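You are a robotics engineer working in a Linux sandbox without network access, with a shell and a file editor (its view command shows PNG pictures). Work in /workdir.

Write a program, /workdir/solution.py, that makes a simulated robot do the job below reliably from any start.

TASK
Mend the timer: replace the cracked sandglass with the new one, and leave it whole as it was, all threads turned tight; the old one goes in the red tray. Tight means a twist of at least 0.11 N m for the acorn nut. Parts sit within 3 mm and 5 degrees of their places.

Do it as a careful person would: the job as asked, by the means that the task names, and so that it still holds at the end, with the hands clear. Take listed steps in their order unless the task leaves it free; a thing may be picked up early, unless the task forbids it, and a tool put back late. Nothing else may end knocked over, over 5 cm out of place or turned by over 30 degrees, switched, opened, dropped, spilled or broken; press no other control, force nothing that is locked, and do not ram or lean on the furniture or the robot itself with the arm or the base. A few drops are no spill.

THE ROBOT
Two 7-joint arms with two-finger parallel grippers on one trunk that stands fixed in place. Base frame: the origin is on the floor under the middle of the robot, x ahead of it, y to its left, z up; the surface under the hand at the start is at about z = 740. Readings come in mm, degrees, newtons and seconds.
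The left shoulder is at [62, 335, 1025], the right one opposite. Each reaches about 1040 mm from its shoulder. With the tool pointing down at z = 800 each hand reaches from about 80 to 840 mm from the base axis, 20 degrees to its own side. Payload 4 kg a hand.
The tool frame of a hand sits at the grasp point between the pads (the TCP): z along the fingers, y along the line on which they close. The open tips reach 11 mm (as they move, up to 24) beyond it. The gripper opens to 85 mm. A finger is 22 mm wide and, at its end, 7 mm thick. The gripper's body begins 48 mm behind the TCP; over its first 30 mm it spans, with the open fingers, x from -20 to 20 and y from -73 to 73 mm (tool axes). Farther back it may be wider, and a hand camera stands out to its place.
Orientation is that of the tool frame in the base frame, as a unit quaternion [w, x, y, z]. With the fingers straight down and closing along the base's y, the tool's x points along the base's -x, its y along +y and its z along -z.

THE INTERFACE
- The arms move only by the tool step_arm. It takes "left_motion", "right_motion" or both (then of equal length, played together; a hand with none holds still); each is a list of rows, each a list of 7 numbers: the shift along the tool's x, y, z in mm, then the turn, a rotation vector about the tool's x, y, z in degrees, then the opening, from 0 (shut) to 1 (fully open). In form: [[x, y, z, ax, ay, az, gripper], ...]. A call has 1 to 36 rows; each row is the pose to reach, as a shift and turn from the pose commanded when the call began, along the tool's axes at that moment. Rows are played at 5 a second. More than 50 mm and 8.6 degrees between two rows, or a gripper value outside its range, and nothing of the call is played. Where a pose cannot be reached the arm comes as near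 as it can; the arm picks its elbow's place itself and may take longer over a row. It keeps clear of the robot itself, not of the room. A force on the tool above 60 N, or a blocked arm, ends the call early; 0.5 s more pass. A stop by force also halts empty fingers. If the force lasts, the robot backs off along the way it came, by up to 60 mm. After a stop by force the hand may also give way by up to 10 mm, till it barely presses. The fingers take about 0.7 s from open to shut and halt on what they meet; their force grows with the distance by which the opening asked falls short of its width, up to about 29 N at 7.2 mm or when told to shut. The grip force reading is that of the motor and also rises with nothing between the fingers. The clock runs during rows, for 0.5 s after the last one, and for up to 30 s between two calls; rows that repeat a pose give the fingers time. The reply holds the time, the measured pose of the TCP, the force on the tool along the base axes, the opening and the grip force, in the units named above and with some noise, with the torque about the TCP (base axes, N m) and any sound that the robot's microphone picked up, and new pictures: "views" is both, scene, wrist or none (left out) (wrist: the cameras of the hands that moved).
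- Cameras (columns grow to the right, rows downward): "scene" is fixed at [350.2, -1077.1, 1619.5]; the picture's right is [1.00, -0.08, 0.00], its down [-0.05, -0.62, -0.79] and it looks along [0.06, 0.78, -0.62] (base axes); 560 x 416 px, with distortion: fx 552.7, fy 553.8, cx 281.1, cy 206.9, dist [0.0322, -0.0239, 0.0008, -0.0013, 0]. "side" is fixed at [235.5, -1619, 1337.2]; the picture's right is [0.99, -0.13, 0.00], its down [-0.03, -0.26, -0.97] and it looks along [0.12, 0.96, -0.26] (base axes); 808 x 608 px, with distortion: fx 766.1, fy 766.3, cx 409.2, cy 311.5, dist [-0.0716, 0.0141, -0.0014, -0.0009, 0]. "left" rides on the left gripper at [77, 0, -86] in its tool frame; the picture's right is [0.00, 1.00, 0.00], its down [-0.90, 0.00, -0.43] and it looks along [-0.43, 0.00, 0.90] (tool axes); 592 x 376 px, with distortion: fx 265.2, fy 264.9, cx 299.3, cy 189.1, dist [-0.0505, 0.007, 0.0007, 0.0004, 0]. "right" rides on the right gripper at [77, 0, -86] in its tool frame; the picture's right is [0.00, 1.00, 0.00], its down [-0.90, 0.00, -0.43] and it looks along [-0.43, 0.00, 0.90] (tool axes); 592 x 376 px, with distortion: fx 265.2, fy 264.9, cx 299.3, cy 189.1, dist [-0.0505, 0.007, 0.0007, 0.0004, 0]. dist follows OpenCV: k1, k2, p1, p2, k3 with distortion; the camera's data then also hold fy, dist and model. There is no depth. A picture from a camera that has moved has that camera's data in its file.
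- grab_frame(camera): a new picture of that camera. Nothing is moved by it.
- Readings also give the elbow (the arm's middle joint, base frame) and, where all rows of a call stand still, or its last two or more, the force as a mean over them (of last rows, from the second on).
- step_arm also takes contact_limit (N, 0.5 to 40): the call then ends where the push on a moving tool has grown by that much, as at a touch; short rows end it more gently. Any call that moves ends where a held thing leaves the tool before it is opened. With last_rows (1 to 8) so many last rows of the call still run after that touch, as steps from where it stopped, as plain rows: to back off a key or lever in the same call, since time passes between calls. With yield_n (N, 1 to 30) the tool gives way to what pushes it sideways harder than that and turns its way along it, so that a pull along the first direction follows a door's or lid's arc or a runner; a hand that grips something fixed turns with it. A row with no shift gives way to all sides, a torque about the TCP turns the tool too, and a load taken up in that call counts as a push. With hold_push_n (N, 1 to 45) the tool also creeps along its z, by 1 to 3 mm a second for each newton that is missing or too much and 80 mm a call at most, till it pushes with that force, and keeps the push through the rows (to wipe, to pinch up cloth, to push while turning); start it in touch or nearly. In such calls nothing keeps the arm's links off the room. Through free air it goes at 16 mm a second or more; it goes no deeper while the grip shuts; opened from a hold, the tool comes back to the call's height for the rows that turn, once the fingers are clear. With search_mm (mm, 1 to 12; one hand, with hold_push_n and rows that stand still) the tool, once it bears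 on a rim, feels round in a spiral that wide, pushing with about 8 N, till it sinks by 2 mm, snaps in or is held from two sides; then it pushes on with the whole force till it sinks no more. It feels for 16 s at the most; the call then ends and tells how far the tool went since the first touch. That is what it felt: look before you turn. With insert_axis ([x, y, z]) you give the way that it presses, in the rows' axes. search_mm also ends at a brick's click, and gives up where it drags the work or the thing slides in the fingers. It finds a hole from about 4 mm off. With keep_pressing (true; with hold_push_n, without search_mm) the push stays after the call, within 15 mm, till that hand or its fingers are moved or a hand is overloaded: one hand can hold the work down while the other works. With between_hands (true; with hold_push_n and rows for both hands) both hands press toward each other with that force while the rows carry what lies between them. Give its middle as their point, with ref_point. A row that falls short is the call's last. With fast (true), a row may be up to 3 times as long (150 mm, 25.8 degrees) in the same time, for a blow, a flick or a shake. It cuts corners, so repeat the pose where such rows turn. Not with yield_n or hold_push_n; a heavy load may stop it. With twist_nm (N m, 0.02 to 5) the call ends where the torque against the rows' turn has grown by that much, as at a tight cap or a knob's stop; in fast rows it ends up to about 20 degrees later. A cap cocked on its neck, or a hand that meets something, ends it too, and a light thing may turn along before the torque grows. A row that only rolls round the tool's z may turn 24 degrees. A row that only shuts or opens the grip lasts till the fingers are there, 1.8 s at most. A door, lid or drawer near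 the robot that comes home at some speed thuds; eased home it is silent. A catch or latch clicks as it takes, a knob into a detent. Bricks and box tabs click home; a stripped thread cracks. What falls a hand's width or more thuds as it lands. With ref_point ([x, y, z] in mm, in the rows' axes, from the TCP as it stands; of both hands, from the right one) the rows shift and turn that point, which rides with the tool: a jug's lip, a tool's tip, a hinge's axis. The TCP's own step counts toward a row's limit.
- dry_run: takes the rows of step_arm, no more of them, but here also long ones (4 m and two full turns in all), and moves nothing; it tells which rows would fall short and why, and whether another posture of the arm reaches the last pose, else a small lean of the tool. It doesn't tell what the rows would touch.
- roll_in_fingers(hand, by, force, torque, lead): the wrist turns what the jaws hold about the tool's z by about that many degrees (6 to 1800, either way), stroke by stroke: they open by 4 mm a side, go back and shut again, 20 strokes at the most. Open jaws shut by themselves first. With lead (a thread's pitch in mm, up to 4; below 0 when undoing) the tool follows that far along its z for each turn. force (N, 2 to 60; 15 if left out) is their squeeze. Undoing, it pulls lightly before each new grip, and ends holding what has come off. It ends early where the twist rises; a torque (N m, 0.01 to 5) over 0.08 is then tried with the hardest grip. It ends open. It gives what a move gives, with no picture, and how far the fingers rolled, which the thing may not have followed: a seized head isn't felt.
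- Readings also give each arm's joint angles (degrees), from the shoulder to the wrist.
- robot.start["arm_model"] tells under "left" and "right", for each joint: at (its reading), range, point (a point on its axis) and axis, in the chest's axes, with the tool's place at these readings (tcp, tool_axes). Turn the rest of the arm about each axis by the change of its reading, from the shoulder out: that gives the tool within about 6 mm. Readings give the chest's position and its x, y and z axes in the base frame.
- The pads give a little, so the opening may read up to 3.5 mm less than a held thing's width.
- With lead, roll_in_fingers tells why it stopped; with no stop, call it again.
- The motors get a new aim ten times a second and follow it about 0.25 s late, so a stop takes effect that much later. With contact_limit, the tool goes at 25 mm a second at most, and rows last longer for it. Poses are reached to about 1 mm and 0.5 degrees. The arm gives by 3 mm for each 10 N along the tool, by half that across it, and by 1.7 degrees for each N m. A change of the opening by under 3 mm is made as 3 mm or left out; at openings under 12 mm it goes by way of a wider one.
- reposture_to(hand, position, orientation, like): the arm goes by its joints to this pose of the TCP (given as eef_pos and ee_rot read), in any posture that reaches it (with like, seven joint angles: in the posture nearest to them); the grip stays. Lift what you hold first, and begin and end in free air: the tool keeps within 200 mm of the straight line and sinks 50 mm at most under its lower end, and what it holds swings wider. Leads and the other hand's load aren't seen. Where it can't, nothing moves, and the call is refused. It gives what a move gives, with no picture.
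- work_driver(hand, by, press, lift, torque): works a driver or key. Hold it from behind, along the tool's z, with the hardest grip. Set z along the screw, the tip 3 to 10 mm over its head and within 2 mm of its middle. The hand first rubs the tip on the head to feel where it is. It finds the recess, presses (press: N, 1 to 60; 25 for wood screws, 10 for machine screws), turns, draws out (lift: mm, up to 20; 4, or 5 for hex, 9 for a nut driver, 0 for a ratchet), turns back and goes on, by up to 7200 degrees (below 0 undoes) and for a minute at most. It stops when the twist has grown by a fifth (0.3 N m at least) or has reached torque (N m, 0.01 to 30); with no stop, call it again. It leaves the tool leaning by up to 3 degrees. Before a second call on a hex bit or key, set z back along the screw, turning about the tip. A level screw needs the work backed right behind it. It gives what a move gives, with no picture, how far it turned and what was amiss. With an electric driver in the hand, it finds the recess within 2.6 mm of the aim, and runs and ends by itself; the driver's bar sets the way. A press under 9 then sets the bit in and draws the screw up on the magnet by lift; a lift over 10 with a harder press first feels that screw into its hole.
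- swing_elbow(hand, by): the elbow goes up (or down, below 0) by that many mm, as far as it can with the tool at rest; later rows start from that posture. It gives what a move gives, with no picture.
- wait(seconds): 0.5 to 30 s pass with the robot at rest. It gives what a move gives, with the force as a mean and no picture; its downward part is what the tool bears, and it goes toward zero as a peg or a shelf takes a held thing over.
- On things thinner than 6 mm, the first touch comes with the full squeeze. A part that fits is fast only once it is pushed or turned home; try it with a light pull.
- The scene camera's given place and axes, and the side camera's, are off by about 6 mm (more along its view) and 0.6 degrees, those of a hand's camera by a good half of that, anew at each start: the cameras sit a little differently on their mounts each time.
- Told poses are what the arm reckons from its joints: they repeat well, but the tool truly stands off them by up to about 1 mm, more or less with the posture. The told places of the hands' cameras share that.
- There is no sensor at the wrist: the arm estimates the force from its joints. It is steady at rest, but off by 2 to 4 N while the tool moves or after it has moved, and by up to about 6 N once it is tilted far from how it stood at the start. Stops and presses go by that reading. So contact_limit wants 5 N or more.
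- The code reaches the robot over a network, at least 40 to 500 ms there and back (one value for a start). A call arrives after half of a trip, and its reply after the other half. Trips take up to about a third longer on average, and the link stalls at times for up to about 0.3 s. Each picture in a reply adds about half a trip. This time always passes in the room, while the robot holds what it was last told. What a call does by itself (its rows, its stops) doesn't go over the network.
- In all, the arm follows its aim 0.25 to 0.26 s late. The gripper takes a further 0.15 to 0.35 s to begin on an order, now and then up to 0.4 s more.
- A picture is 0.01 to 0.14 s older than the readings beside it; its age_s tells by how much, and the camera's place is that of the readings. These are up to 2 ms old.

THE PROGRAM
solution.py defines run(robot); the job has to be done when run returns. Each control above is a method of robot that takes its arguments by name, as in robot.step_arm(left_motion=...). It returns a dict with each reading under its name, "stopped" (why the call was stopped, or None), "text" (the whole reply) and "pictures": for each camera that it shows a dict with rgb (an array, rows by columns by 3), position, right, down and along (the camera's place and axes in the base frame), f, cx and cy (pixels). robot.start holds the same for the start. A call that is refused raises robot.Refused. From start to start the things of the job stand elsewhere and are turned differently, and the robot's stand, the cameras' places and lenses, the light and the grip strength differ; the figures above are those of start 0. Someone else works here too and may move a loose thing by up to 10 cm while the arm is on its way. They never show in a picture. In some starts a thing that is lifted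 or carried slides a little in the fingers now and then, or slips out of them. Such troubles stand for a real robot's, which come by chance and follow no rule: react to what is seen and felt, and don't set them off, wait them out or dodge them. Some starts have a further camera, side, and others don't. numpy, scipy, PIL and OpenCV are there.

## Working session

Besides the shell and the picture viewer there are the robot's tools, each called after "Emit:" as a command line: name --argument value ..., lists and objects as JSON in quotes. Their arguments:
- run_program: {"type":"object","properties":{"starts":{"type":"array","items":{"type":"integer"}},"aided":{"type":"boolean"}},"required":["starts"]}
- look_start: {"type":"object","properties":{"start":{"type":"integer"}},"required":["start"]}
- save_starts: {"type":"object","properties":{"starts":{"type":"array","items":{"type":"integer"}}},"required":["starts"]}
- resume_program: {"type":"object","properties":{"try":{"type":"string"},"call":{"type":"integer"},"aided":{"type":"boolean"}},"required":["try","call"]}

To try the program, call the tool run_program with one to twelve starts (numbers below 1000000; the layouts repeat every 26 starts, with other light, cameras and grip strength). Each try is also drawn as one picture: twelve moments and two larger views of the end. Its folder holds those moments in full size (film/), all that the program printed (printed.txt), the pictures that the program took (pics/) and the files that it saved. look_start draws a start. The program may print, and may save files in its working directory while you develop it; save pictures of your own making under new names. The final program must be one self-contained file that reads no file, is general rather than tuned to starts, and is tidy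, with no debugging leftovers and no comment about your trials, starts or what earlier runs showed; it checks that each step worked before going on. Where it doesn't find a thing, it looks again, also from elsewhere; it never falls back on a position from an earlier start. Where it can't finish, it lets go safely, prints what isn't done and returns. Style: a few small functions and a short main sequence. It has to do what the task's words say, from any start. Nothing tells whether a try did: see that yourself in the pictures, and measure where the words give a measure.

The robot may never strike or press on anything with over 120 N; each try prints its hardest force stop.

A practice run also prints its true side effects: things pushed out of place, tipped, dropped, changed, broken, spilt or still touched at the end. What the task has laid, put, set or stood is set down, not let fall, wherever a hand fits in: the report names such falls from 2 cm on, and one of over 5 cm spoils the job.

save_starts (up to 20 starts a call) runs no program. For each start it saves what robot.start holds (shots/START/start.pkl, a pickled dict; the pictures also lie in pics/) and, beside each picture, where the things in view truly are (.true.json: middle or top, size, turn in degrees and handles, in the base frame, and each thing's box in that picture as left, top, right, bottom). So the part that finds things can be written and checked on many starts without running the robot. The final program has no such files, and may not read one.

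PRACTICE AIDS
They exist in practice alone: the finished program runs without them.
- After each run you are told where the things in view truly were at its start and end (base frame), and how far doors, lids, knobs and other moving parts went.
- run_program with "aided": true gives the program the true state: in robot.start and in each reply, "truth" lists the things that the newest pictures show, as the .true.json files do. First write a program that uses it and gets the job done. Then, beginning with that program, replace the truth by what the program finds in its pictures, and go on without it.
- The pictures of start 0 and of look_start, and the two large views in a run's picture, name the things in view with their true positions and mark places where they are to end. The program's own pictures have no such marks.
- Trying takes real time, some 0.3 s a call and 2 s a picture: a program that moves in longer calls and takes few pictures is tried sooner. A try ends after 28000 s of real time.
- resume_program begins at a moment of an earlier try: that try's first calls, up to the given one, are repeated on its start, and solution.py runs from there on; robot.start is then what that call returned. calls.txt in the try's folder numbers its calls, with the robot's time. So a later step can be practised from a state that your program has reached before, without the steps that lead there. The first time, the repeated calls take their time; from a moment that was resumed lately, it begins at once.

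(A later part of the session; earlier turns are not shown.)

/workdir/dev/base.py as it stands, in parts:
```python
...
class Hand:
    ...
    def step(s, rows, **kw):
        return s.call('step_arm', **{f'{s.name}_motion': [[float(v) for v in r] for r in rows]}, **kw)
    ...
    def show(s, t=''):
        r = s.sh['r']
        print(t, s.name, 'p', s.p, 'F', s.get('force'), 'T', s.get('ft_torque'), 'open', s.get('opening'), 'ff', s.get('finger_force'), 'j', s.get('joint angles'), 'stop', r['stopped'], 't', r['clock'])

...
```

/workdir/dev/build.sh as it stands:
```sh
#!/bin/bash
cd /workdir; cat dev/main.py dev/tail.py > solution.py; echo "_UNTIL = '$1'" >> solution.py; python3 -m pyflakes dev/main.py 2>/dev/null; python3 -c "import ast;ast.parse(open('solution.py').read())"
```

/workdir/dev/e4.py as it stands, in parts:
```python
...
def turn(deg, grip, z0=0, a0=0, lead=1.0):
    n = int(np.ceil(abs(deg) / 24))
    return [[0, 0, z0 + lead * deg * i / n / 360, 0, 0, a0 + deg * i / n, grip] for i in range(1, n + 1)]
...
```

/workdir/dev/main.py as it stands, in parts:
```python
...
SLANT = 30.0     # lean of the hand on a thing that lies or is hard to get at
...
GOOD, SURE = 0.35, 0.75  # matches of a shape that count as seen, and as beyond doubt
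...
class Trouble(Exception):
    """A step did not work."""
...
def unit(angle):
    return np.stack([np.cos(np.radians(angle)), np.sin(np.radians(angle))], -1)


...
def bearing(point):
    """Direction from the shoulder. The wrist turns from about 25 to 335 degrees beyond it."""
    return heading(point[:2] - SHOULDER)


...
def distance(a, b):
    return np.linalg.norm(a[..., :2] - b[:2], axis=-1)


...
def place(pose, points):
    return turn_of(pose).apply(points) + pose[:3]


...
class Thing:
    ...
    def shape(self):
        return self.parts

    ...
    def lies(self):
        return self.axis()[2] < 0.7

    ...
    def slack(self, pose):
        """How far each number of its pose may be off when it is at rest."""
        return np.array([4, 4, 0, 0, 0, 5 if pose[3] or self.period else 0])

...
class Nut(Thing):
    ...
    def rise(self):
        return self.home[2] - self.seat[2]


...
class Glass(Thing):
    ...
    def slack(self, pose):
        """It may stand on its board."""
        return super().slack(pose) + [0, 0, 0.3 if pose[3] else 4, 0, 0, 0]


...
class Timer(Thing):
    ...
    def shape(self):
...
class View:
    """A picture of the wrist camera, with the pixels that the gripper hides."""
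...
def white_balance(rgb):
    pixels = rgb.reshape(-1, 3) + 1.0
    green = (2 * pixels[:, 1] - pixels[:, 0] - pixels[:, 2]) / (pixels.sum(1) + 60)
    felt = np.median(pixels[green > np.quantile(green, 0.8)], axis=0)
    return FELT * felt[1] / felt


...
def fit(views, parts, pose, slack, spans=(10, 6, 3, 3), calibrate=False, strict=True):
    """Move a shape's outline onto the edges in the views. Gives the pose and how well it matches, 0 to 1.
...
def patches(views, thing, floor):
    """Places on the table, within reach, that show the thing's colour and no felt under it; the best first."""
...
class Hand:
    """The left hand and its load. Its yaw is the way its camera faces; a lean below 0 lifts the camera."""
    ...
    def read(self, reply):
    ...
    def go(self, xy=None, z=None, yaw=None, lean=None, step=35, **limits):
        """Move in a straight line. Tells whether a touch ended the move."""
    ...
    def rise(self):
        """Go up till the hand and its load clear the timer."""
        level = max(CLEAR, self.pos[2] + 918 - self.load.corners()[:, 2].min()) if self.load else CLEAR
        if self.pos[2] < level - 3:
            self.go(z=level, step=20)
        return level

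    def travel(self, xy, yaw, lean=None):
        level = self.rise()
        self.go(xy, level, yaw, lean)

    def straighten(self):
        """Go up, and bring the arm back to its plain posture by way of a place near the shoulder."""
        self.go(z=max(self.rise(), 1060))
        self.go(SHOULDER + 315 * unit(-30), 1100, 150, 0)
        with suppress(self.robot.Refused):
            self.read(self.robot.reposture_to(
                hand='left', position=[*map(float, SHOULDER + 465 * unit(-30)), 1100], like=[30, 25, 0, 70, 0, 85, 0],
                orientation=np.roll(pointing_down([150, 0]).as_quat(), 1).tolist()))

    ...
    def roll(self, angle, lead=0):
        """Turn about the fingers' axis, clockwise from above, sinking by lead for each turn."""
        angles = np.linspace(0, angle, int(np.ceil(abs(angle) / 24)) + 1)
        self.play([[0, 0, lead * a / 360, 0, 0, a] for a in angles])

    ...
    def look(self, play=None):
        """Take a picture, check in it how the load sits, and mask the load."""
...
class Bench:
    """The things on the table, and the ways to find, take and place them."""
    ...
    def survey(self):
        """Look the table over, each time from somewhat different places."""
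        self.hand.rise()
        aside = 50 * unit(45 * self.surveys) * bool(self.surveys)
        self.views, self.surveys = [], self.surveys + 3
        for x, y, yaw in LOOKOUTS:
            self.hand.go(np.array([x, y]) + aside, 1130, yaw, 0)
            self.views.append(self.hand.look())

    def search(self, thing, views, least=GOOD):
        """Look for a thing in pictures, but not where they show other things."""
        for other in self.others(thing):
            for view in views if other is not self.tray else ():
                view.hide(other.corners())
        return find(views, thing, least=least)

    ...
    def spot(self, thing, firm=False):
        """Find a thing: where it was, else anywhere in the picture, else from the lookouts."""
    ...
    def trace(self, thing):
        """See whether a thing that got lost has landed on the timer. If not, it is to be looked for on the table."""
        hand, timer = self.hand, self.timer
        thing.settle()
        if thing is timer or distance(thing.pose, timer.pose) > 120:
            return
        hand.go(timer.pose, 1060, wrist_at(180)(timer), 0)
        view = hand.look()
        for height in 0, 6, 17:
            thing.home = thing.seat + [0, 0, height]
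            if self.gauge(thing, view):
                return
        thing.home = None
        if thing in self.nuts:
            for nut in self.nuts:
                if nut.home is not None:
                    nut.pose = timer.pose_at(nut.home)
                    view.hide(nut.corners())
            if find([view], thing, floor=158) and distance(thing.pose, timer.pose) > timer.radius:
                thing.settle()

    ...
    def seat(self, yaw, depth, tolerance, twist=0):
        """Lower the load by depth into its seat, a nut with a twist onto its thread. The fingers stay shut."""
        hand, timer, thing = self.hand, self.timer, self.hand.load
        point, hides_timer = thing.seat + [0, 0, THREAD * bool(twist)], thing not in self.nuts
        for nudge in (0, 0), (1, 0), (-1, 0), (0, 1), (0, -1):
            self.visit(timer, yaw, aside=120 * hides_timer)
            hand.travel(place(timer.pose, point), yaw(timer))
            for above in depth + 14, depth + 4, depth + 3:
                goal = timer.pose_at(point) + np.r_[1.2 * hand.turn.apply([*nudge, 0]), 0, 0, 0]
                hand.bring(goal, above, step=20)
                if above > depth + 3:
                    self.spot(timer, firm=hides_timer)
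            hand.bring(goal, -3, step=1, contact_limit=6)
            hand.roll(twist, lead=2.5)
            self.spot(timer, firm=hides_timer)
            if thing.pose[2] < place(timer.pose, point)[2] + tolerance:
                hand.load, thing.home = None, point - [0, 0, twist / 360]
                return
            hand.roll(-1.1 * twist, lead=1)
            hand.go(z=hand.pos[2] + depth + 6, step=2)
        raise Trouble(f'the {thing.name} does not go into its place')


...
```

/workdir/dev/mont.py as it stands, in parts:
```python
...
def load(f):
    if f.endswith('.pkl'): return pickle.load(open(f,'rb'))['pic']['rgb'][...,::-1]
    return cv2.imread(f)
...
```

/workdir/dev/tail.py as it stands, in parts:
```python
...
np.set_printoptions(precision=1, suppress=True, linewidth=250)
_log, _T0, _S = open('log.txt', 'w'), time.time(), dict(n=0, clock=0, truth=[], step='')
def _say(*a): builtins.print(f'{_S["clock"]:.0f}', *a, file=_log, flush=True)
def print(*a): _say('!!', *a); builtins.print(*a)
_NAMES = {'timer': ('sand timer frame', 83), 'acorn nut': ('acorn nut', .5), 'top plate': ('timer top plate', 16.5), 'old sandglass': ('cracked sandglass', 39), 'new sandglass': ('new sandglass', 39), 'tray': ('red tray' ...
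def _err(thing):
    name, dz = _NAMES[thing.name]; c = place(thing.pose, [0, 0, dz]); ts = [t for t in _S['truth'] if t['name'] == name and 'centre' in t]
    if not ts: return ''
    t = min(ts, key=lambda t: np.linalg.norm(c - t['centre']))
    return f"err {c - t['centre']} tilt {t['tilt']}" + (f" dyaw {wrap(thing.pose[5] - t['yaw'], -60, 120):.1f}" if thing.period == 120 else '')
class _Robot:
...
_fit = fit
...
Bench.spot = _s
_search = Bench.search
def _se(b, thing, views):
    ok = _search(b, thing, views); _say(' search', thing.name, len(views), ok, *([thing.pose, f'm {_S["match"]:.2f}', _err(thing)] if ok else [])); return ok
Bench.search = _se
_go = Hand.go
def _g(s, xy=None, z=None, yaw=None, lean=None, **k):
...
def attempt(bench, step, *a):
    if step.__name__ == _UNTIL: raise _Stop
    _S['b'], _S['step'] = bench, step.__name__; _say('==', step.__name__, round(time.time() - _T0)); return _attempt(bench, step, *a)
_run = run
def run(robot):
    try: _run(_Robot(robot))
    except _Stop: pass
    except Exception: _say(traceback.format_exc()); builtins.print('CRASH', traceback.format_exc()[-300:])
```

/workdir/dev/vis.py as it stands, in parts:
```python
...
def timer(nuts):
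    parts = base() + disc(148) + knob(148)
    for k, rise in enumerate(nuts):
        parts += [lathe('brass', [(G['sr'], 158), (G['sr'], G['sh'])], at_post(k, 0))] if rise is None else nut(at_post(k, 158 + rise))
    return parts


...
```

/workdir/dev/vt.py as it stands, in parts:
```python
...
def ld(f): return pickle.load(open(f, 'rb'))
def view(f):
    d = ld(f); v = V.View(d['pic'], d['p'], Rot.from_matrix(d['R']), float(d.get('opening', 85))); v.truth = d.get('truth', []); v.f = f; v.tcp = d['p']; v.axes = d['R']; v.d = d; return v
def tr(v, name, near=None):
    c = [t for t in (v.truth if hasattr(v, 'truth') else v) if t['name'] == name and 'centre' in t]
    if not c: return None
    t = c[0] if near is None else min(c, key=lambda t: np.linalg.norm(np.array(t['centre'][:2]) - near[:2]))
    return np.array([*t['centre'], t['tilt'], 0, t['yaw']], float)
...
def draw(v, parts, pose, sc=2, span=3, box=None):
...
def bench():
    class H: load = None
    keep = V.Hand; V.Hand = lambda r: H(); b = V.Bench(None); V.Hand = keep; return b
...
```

```bash
cd /workdir; python3 - <<'E'
s=open('dev/main.py').read()
def rep(a,b):
    global s
    assert s.count(a)==1,(a,s.count(a)); s=s.replace(a,b)
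rep("""            hand.roll(twist, lead=2.5)
            self.spot(timer, firm=hides_timer)
""","""            hand.roll(twist, lead=2.5)
            hand.look()
""")
rep("        self.go(z=max(self.rise(), 1060))\n","        self.rise()\n")
rep("""        aside = 50 * unit(45 * self.surveys) * bool(self.surveys)
        self.views, self.surveys = [], self.surveys + 3
""","""        aside = 50 * unit(135 * self.surveys) * bool(self.surveys)
        self.views, self.surveys = [], self.surveys + 1
""")
rep("find([view], thing, floor=158) and","find([view], thing, floor=158, least=0.55) and")
open('dev/main.py','w').write(s)
t=open('dev/tail.py').read()
t=t.replace("""_search = Bench.search
def _se(b, thing, views):
    ok = _search(b, thing, views); _say(' search', thing.name, len(views), ok, *([thing.pose, f'm {_S["match"]:.2f}', _err(thing)] if ok else [])); return ok
Bench.search = _se
""","""_find = find
def find(views, thing, floor=0, least=GOOD):
    t0 = time.process_time(); ok = _find(views, thing, floor, least)
    m = _fit(views, thing.shape(), thing.pose, np.zeros(6), (3,))[1] if ok else 0
    _say(' find', thing.name, len(views), floor, f'>{least:.2f} {time.process_time() - t0:.1f}s', ok, *([thing.pose, f'm {m:.2f}', _err(thing)] if ok else [])); return ok
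_room = Bench.room
def _ro(b, thing, yaw, lean):
    r = _room(b, thing, yaw, lean)
    if lean != SLANT or thing.lies(): _say('  room', thing.name, f'{yaw - bearing(thing.pose):.0f} {lean} -> {r:.0f}')
    return r
Bench.room = _ro
_take = Bench.take
def _ta(b, thing, yaw, lean): _say(' take', thing.name, f'wrist {yaw(thing) - bearing(thing.pose):.0f} lean {lean} lies {thing.lies()}'); return _take(b, thing, yaw, lean)
Bench.take = _ta
_play = Hand.play
def _p(s, rows, **limits):
    for inj in _S['inject']:
        if s.load and inj['step'] == _S['step'] and inj['what'] in s.load.name and s.asked < 5:
            path = s.pos + s.turn.apply(np.array(rows, float)[:, :3]); d = distance(path, _S['b'].timer.pose); up = np.diff(np.r_[s.pos[2], path[:, 2]])
            hit = [k for k in range(len(rows)) if eval(inj['when'], dict(z=path[k, 2], d=d[k], up=up[k], k=k, lean=s.lean))]
            if hit:
                _S['inject'].remove(inj); k = hit[0]; _say('INJECT', inj, path[k]); w = min(s.width + 9, 85) / 85
                part = [[*map(float, r), 0 if j < k else w] for j, r in enumerate(rows[:k + 3])]
                s.read(s.robot.step_arm(left_motion=part + [part[-1]] * 4)); s.read(s.robot.wait(seconds=1.5))
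                s.lost, s.load = s.load, None; s.asked = s.width
                _say('   landed', [(t['name'], t['centre'], t['tilt']) for t in _S['truth'] if 'centre' in t and _NAMES[s.lost.name][0] == t['name']])
                raise Trouble('injected slip')
    return _play(s, rows, **limits)
Hand.play = _p
""")
t=t.replace("truth=[], step='')","truth=[], step='', inject=[], skip=())")
t=t.replace("""    if step.__name__ == _UNTIL: raise _Stop
""","""    if step.__name__ == _UNTIL: raise _Stop
    if step.__name__ in _S['skip'] or (a and bench.nuts.index(a[0]) in _S['skip']): return True
""")
t=t.replace("""    try: _run(_Robot(robot))
""","""    import os, re; _say(os.getcwd(), robot.start['left_eef_pos'], robot.start['left_joint angles'])
    key = min(_PLANS, key=lambda p: np.linalg.norm(np.array(p) - robot.start['left_eef_pos']), default=None)
    if key and np.linalg.norm(np.array(key) - robot.start['left_eef_pos']) < 1: _S.update(_PLANS[key]); _say(_PLANS[key])
    try: _run(_Robot(robot))
""")
t+="_PLANS = {}\n"
open('dev/tail.py','w').write(t)
E
cat > dev/t_off.py <<'E'
import sys; sys.path.insert(0,'/workdir/dev')
from vt import *
def setup(run):
    V.View.gain=V.white_balance(ld(glob.glob(f'{run}/001_*')[0])['pic']['rgb']); V.View.mount=ld(sorted(glob.glob(run+'/*.pkl'))[-1])['mount']
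def vn(run,n): return view(glob.glob(f'{run}/{n:03d}_*')[0])
def m(vs,t): return V.fit(vs,t.shape(),t.pose,np.zeros(6),(3,))[1]
if __name__=='__main__':
  for run in sorted(glob.glob('runs/011_*')+glob.glob('runs/012_*')):
    setup(run); mount=V.View.mount; V.View.mount=np.zeros(6)
    vs=[vn(run,n) for n in (1,2,3)]; b=bench(); T=sum((v.truth for v in vs),[]); t0=time.time()
    ok=b.search(b.timer,vs); F=tr(T,'sand timer frame'); print(run[-11:],'timer',ok and ((b.timer.pose-F)[:2],round(m(vs,b.timer),2)),end=' ')
    b.timer.pose=np.r_[F[:2],740,0,0,F[5]]; V.View.mount=mount
    ok=b.search(b.tray,vs); print('tray',ok and ((b.tray.pose-tr(T,'red tray'))[:2],round(m(vs,b.tray),2)),end=' ')
    ok=b.search(b.new,vs); G=tr(T,'new sandglass'); print('new',ok and (V.place(b.new.pose,[0,0,39])-G[:3],b.new.pose[3]-G[3],round(m(vs,b.new),2)),'%.1fs'%(time.time()-t0))
E
python3 dev/t_off.py 2>&1 | sed 's/np.float64//g; s/array//g'
```

```text
011_start26 timer (([-0.07,  4.28]), (0.51)) tray (([6.27, 0.84]), (0.49)) new (([-2.88,  4.8 , -2.07]), (0.0), (0.6)) 7.6s
011_start30 timer (([-1.52, -5.54]), (0.45)) tray (([1.11, 1.69]), (0.88)) new (([-0.69,  3.78,  1.25]), (0.0), (0.75)) 4.3s
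011_start31 timer (([ 2.93, -2.84]), (0.53)) tray (([ 1.57, -0.93]), (0.91)) new (([-2.64, -0.25, -0.17]), (0.0), (0.69)) 5.6s
011_start32 timer (([-5.61,  1.36]), (0.55)) tray (([ 0.69, -0.79]), (0.82)) new (([-0.49,  0.18,  0.3 ]), (0.0), (0.86)) 4.1s
011_start33 timer (([-6.04,  0.47]), (0.59)) tray (([-4.67,  3.12]), (0.66)) new (([-6.42, -0.5 ,  0.7 ]), (0.0), (0.63)) 8.0s
011_start35 timer (([-1.78, -0.91]), (0.63)) tray (([-2.95,  0.23]), (0.58)) new (([-0.54, -1.77, -1.89]), (0.0), (0.77)) 4.9s
011_start39 timer (([2.45, 4.9 ]), (0.46)) tray (([3.2 , 2.61]), (0.79)) new (([ 3.11,  5.6 , -4.81]), (0.0), (0.58)) 6.6s
011_start41 timer (([-1.23, -1.05]), (0.63)) tray (([ 1.59, -2.75]), (0.7)) new (([-1.12, -0.53,  3.6 ]), (0.0), (0.76)) 7.4s
011_start42 timer (([ 2.41, -0.07]), (0.67)) tray (([10.91, -9.07]), (0.64)) new (([ 2.32, -0.67,  0.02]), (0.0), (0.7)) 6.9s
011_start44 timer (([3.12, 0.53]), (0.55)) tray (([ 1.59, -0.43]), (0.93)) new (([ 0.33,  0.11, -0.18]), (0.0), (0.75)) 6.1s
011_start47 timer (([-0.9,  1.7]), (0.44)) tray (([0.67, 3.18]), (0.89)) new (([-2.6 ,  1.1 , -0.99]), (0.0), (0.66)) 6.2s
011_start50 timer (([1.11, 3.32]), (0.74)) tray (([2.45, 3.37]), (0.69)) new (([-0.39,  3.79,  0.1 ]), (0.0), (0.66)) 7.8s
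012_start24 timer (([0.78, 0.96]), (0.81)) tray (([1.25, 0.05]), (0.9)) new (([1.22, 0.8 , 0.72]), (0.0), (0.81)) 1.5s
012_start52 timer (([ 2.01, -2.24]), (0.57)) tray (([ 8.17, -6.32]), (0.47)) new (([-0.01,  1.09,  0.18]), (0.0), (0.87)) 4.8s
012_start55 timer (([ 5.19, -1.56]), (0.46)) tray (([ 0.93, -1.14]), (0.94)) new (([ 0.82, -0.26,  1.47]), (0.0), (0.86)) 4.4s
012_start56 timer (([3.04, 2.66]), (0.5)) tray (([1.04, 0.68]), (0.72)) new (([0.03, 0.7 , 0.37]), (0.0), (0.7)) 6.9s
012_start57 timer (([-2.36,  0.88]), (0.45)) tray (([-0.37, -0.13]), (0.93)) new (([0.25, 0.5 , 1.05]), (0.0), (0.73)) 5.9s
012_start58 timer (([-2.71,  2.5 ]), (0.58)) tray (([4.53, 2.2 ]), (0.47)) new (([-0.71,  0.36,  0.11]), (0.0), (0.86)) 4.5s
012_start61 timer (([-1.88,  0.82]), (0.62)) tray (([1.05, 0.87]), (0.66)) new (([-0.12,  1.92,  1.21]), (0.0), (0.77)) 4.5s
012_start63 timer (([1.58, 1.11]), (0.67)) tray (([ 10.68, -17.66]), (0.44)) new (([ 2.52, -0.34,  0.41]), (0.0), (0.83)) 5.2s
012_start65 timer False tray (([ 1.69, -1.31]), (0.89)) new (([-0.71,  0.57,  1.38]), (0.0), (0.75)) 6.8s
012_start68 timer (([1.51, 2.23]), (0.53)) tray (([ 1.56, -1.22]), (0.72)) new (([ 0.39, -0.11, -0.1 ]), (0.0), (0.85)) 4.9s
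012_start73 timer (([-0.87,  2.04]), (0.73)) tray (([ 0.73, -1.89]), (0.9)) new (([-0.28,  0.44,  0.28]), (0.0), (0.92)) 4.4s
012_start76 timer (([ 2.06, -5.81]), (0.63)) tray (([2.22, 0.15]), (0.9)) new (([0.51, 1.06, 0.88]), (0.0), (0.81)) 4.5s
```

```bash
cd /workdir; cat > /tmp/a.py <<'E'
import sys; sys.path.insert(0,'/workdir/dev')
from t_off import *
ims=[]
for r in ('012_start63','011_start42','012_start52'):
    run='runs/'+r; setup(run); vs=[vn(run,n) for n in (1,2,3)]; b=bench(); T=sum((v.truth for v in vs),[]); R=tr(T,'red tray')
    print([np.round(p-R[:2]) for p in V.patches(vs,b.tray,0)])
    V.find(vs,b.tray); print(b.tray.pose-R, V.fit(vs,b.tray.shape(),np.r_[R[:2],740,0,0,R[5]],b.tray.slack(R*0),(4,3))[1])
    ims+=[draw(v,b.tray.shape(),b.tray.pose,sc=1) for v in vs]
run='runs/012_start65'; setup(run); print(V.View.mount); V.View.mount=np.zeros(6); vs=[vn(run,n) for n in (1,2,3)]; b=bench(); T=sum((v.truth for v in vs),[]); F=tr(T,'sand timer frame'); F[2]=740
print([np.round(p-F[:2]) for p in V.patches(vs,b.timer,0)]); p,q=V.fit(vs,b.timer.shape(),F,b.timer.slack(F)*2,(12,8,4,4,3)); print(p-F,q,[V.fit([v],b.timer.shape(),F,b.timer.slack(F)*2,(12,8,4,4,3))[1] for v in vs])
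ims+=[draw(v,b.timer.shape(),p,sc=1) for v in vs]
show(ims,3)
E
python3 /tmp/a.py
```

```text
[array([ 19., -23.]), array([-13.,  25.]), array([ 71., -43.]), array([-65.,  45.]), array([ 15., -79.]), array([-9., 81.])]
[ 10.68 -17.66 -15.     0.     0.     0.18] 0.8294930875576036
[array([29., 17.]), array([-11., -31.]), array([-27.,  25.]), array([25., 73.]), array([ 45., -39.]), array([-67., -31.])]
[ 10.91  -9.07 -15.     0.     0.   180.11] 0.9605263157894737
[array([ 7., 24.]), array([  7., -32.]), array([-41.,  -4.]), array([55., -4.]), array([-21., -80.]), array([-21.,  72.])]
[  8.17  -6.32 -15.     0.     0.     0.6 ] 0.4934210526315789
[-1.15  2.63 10.12 -0.39  0.17 -0.35]
[array([-3., -5.]), array([61., -5.]), array([173.,  51.]), array([125.,   7.]), array([ 173., -233.]), array([173., -41.])]
[-5.97 -8.34  5.66  0.    0.   -0.73] 0.3404960017814005 [np.float64(0.4720242927783313), np.float64(0.5561618743718084), np.float64(0.5814342774040484)]
```

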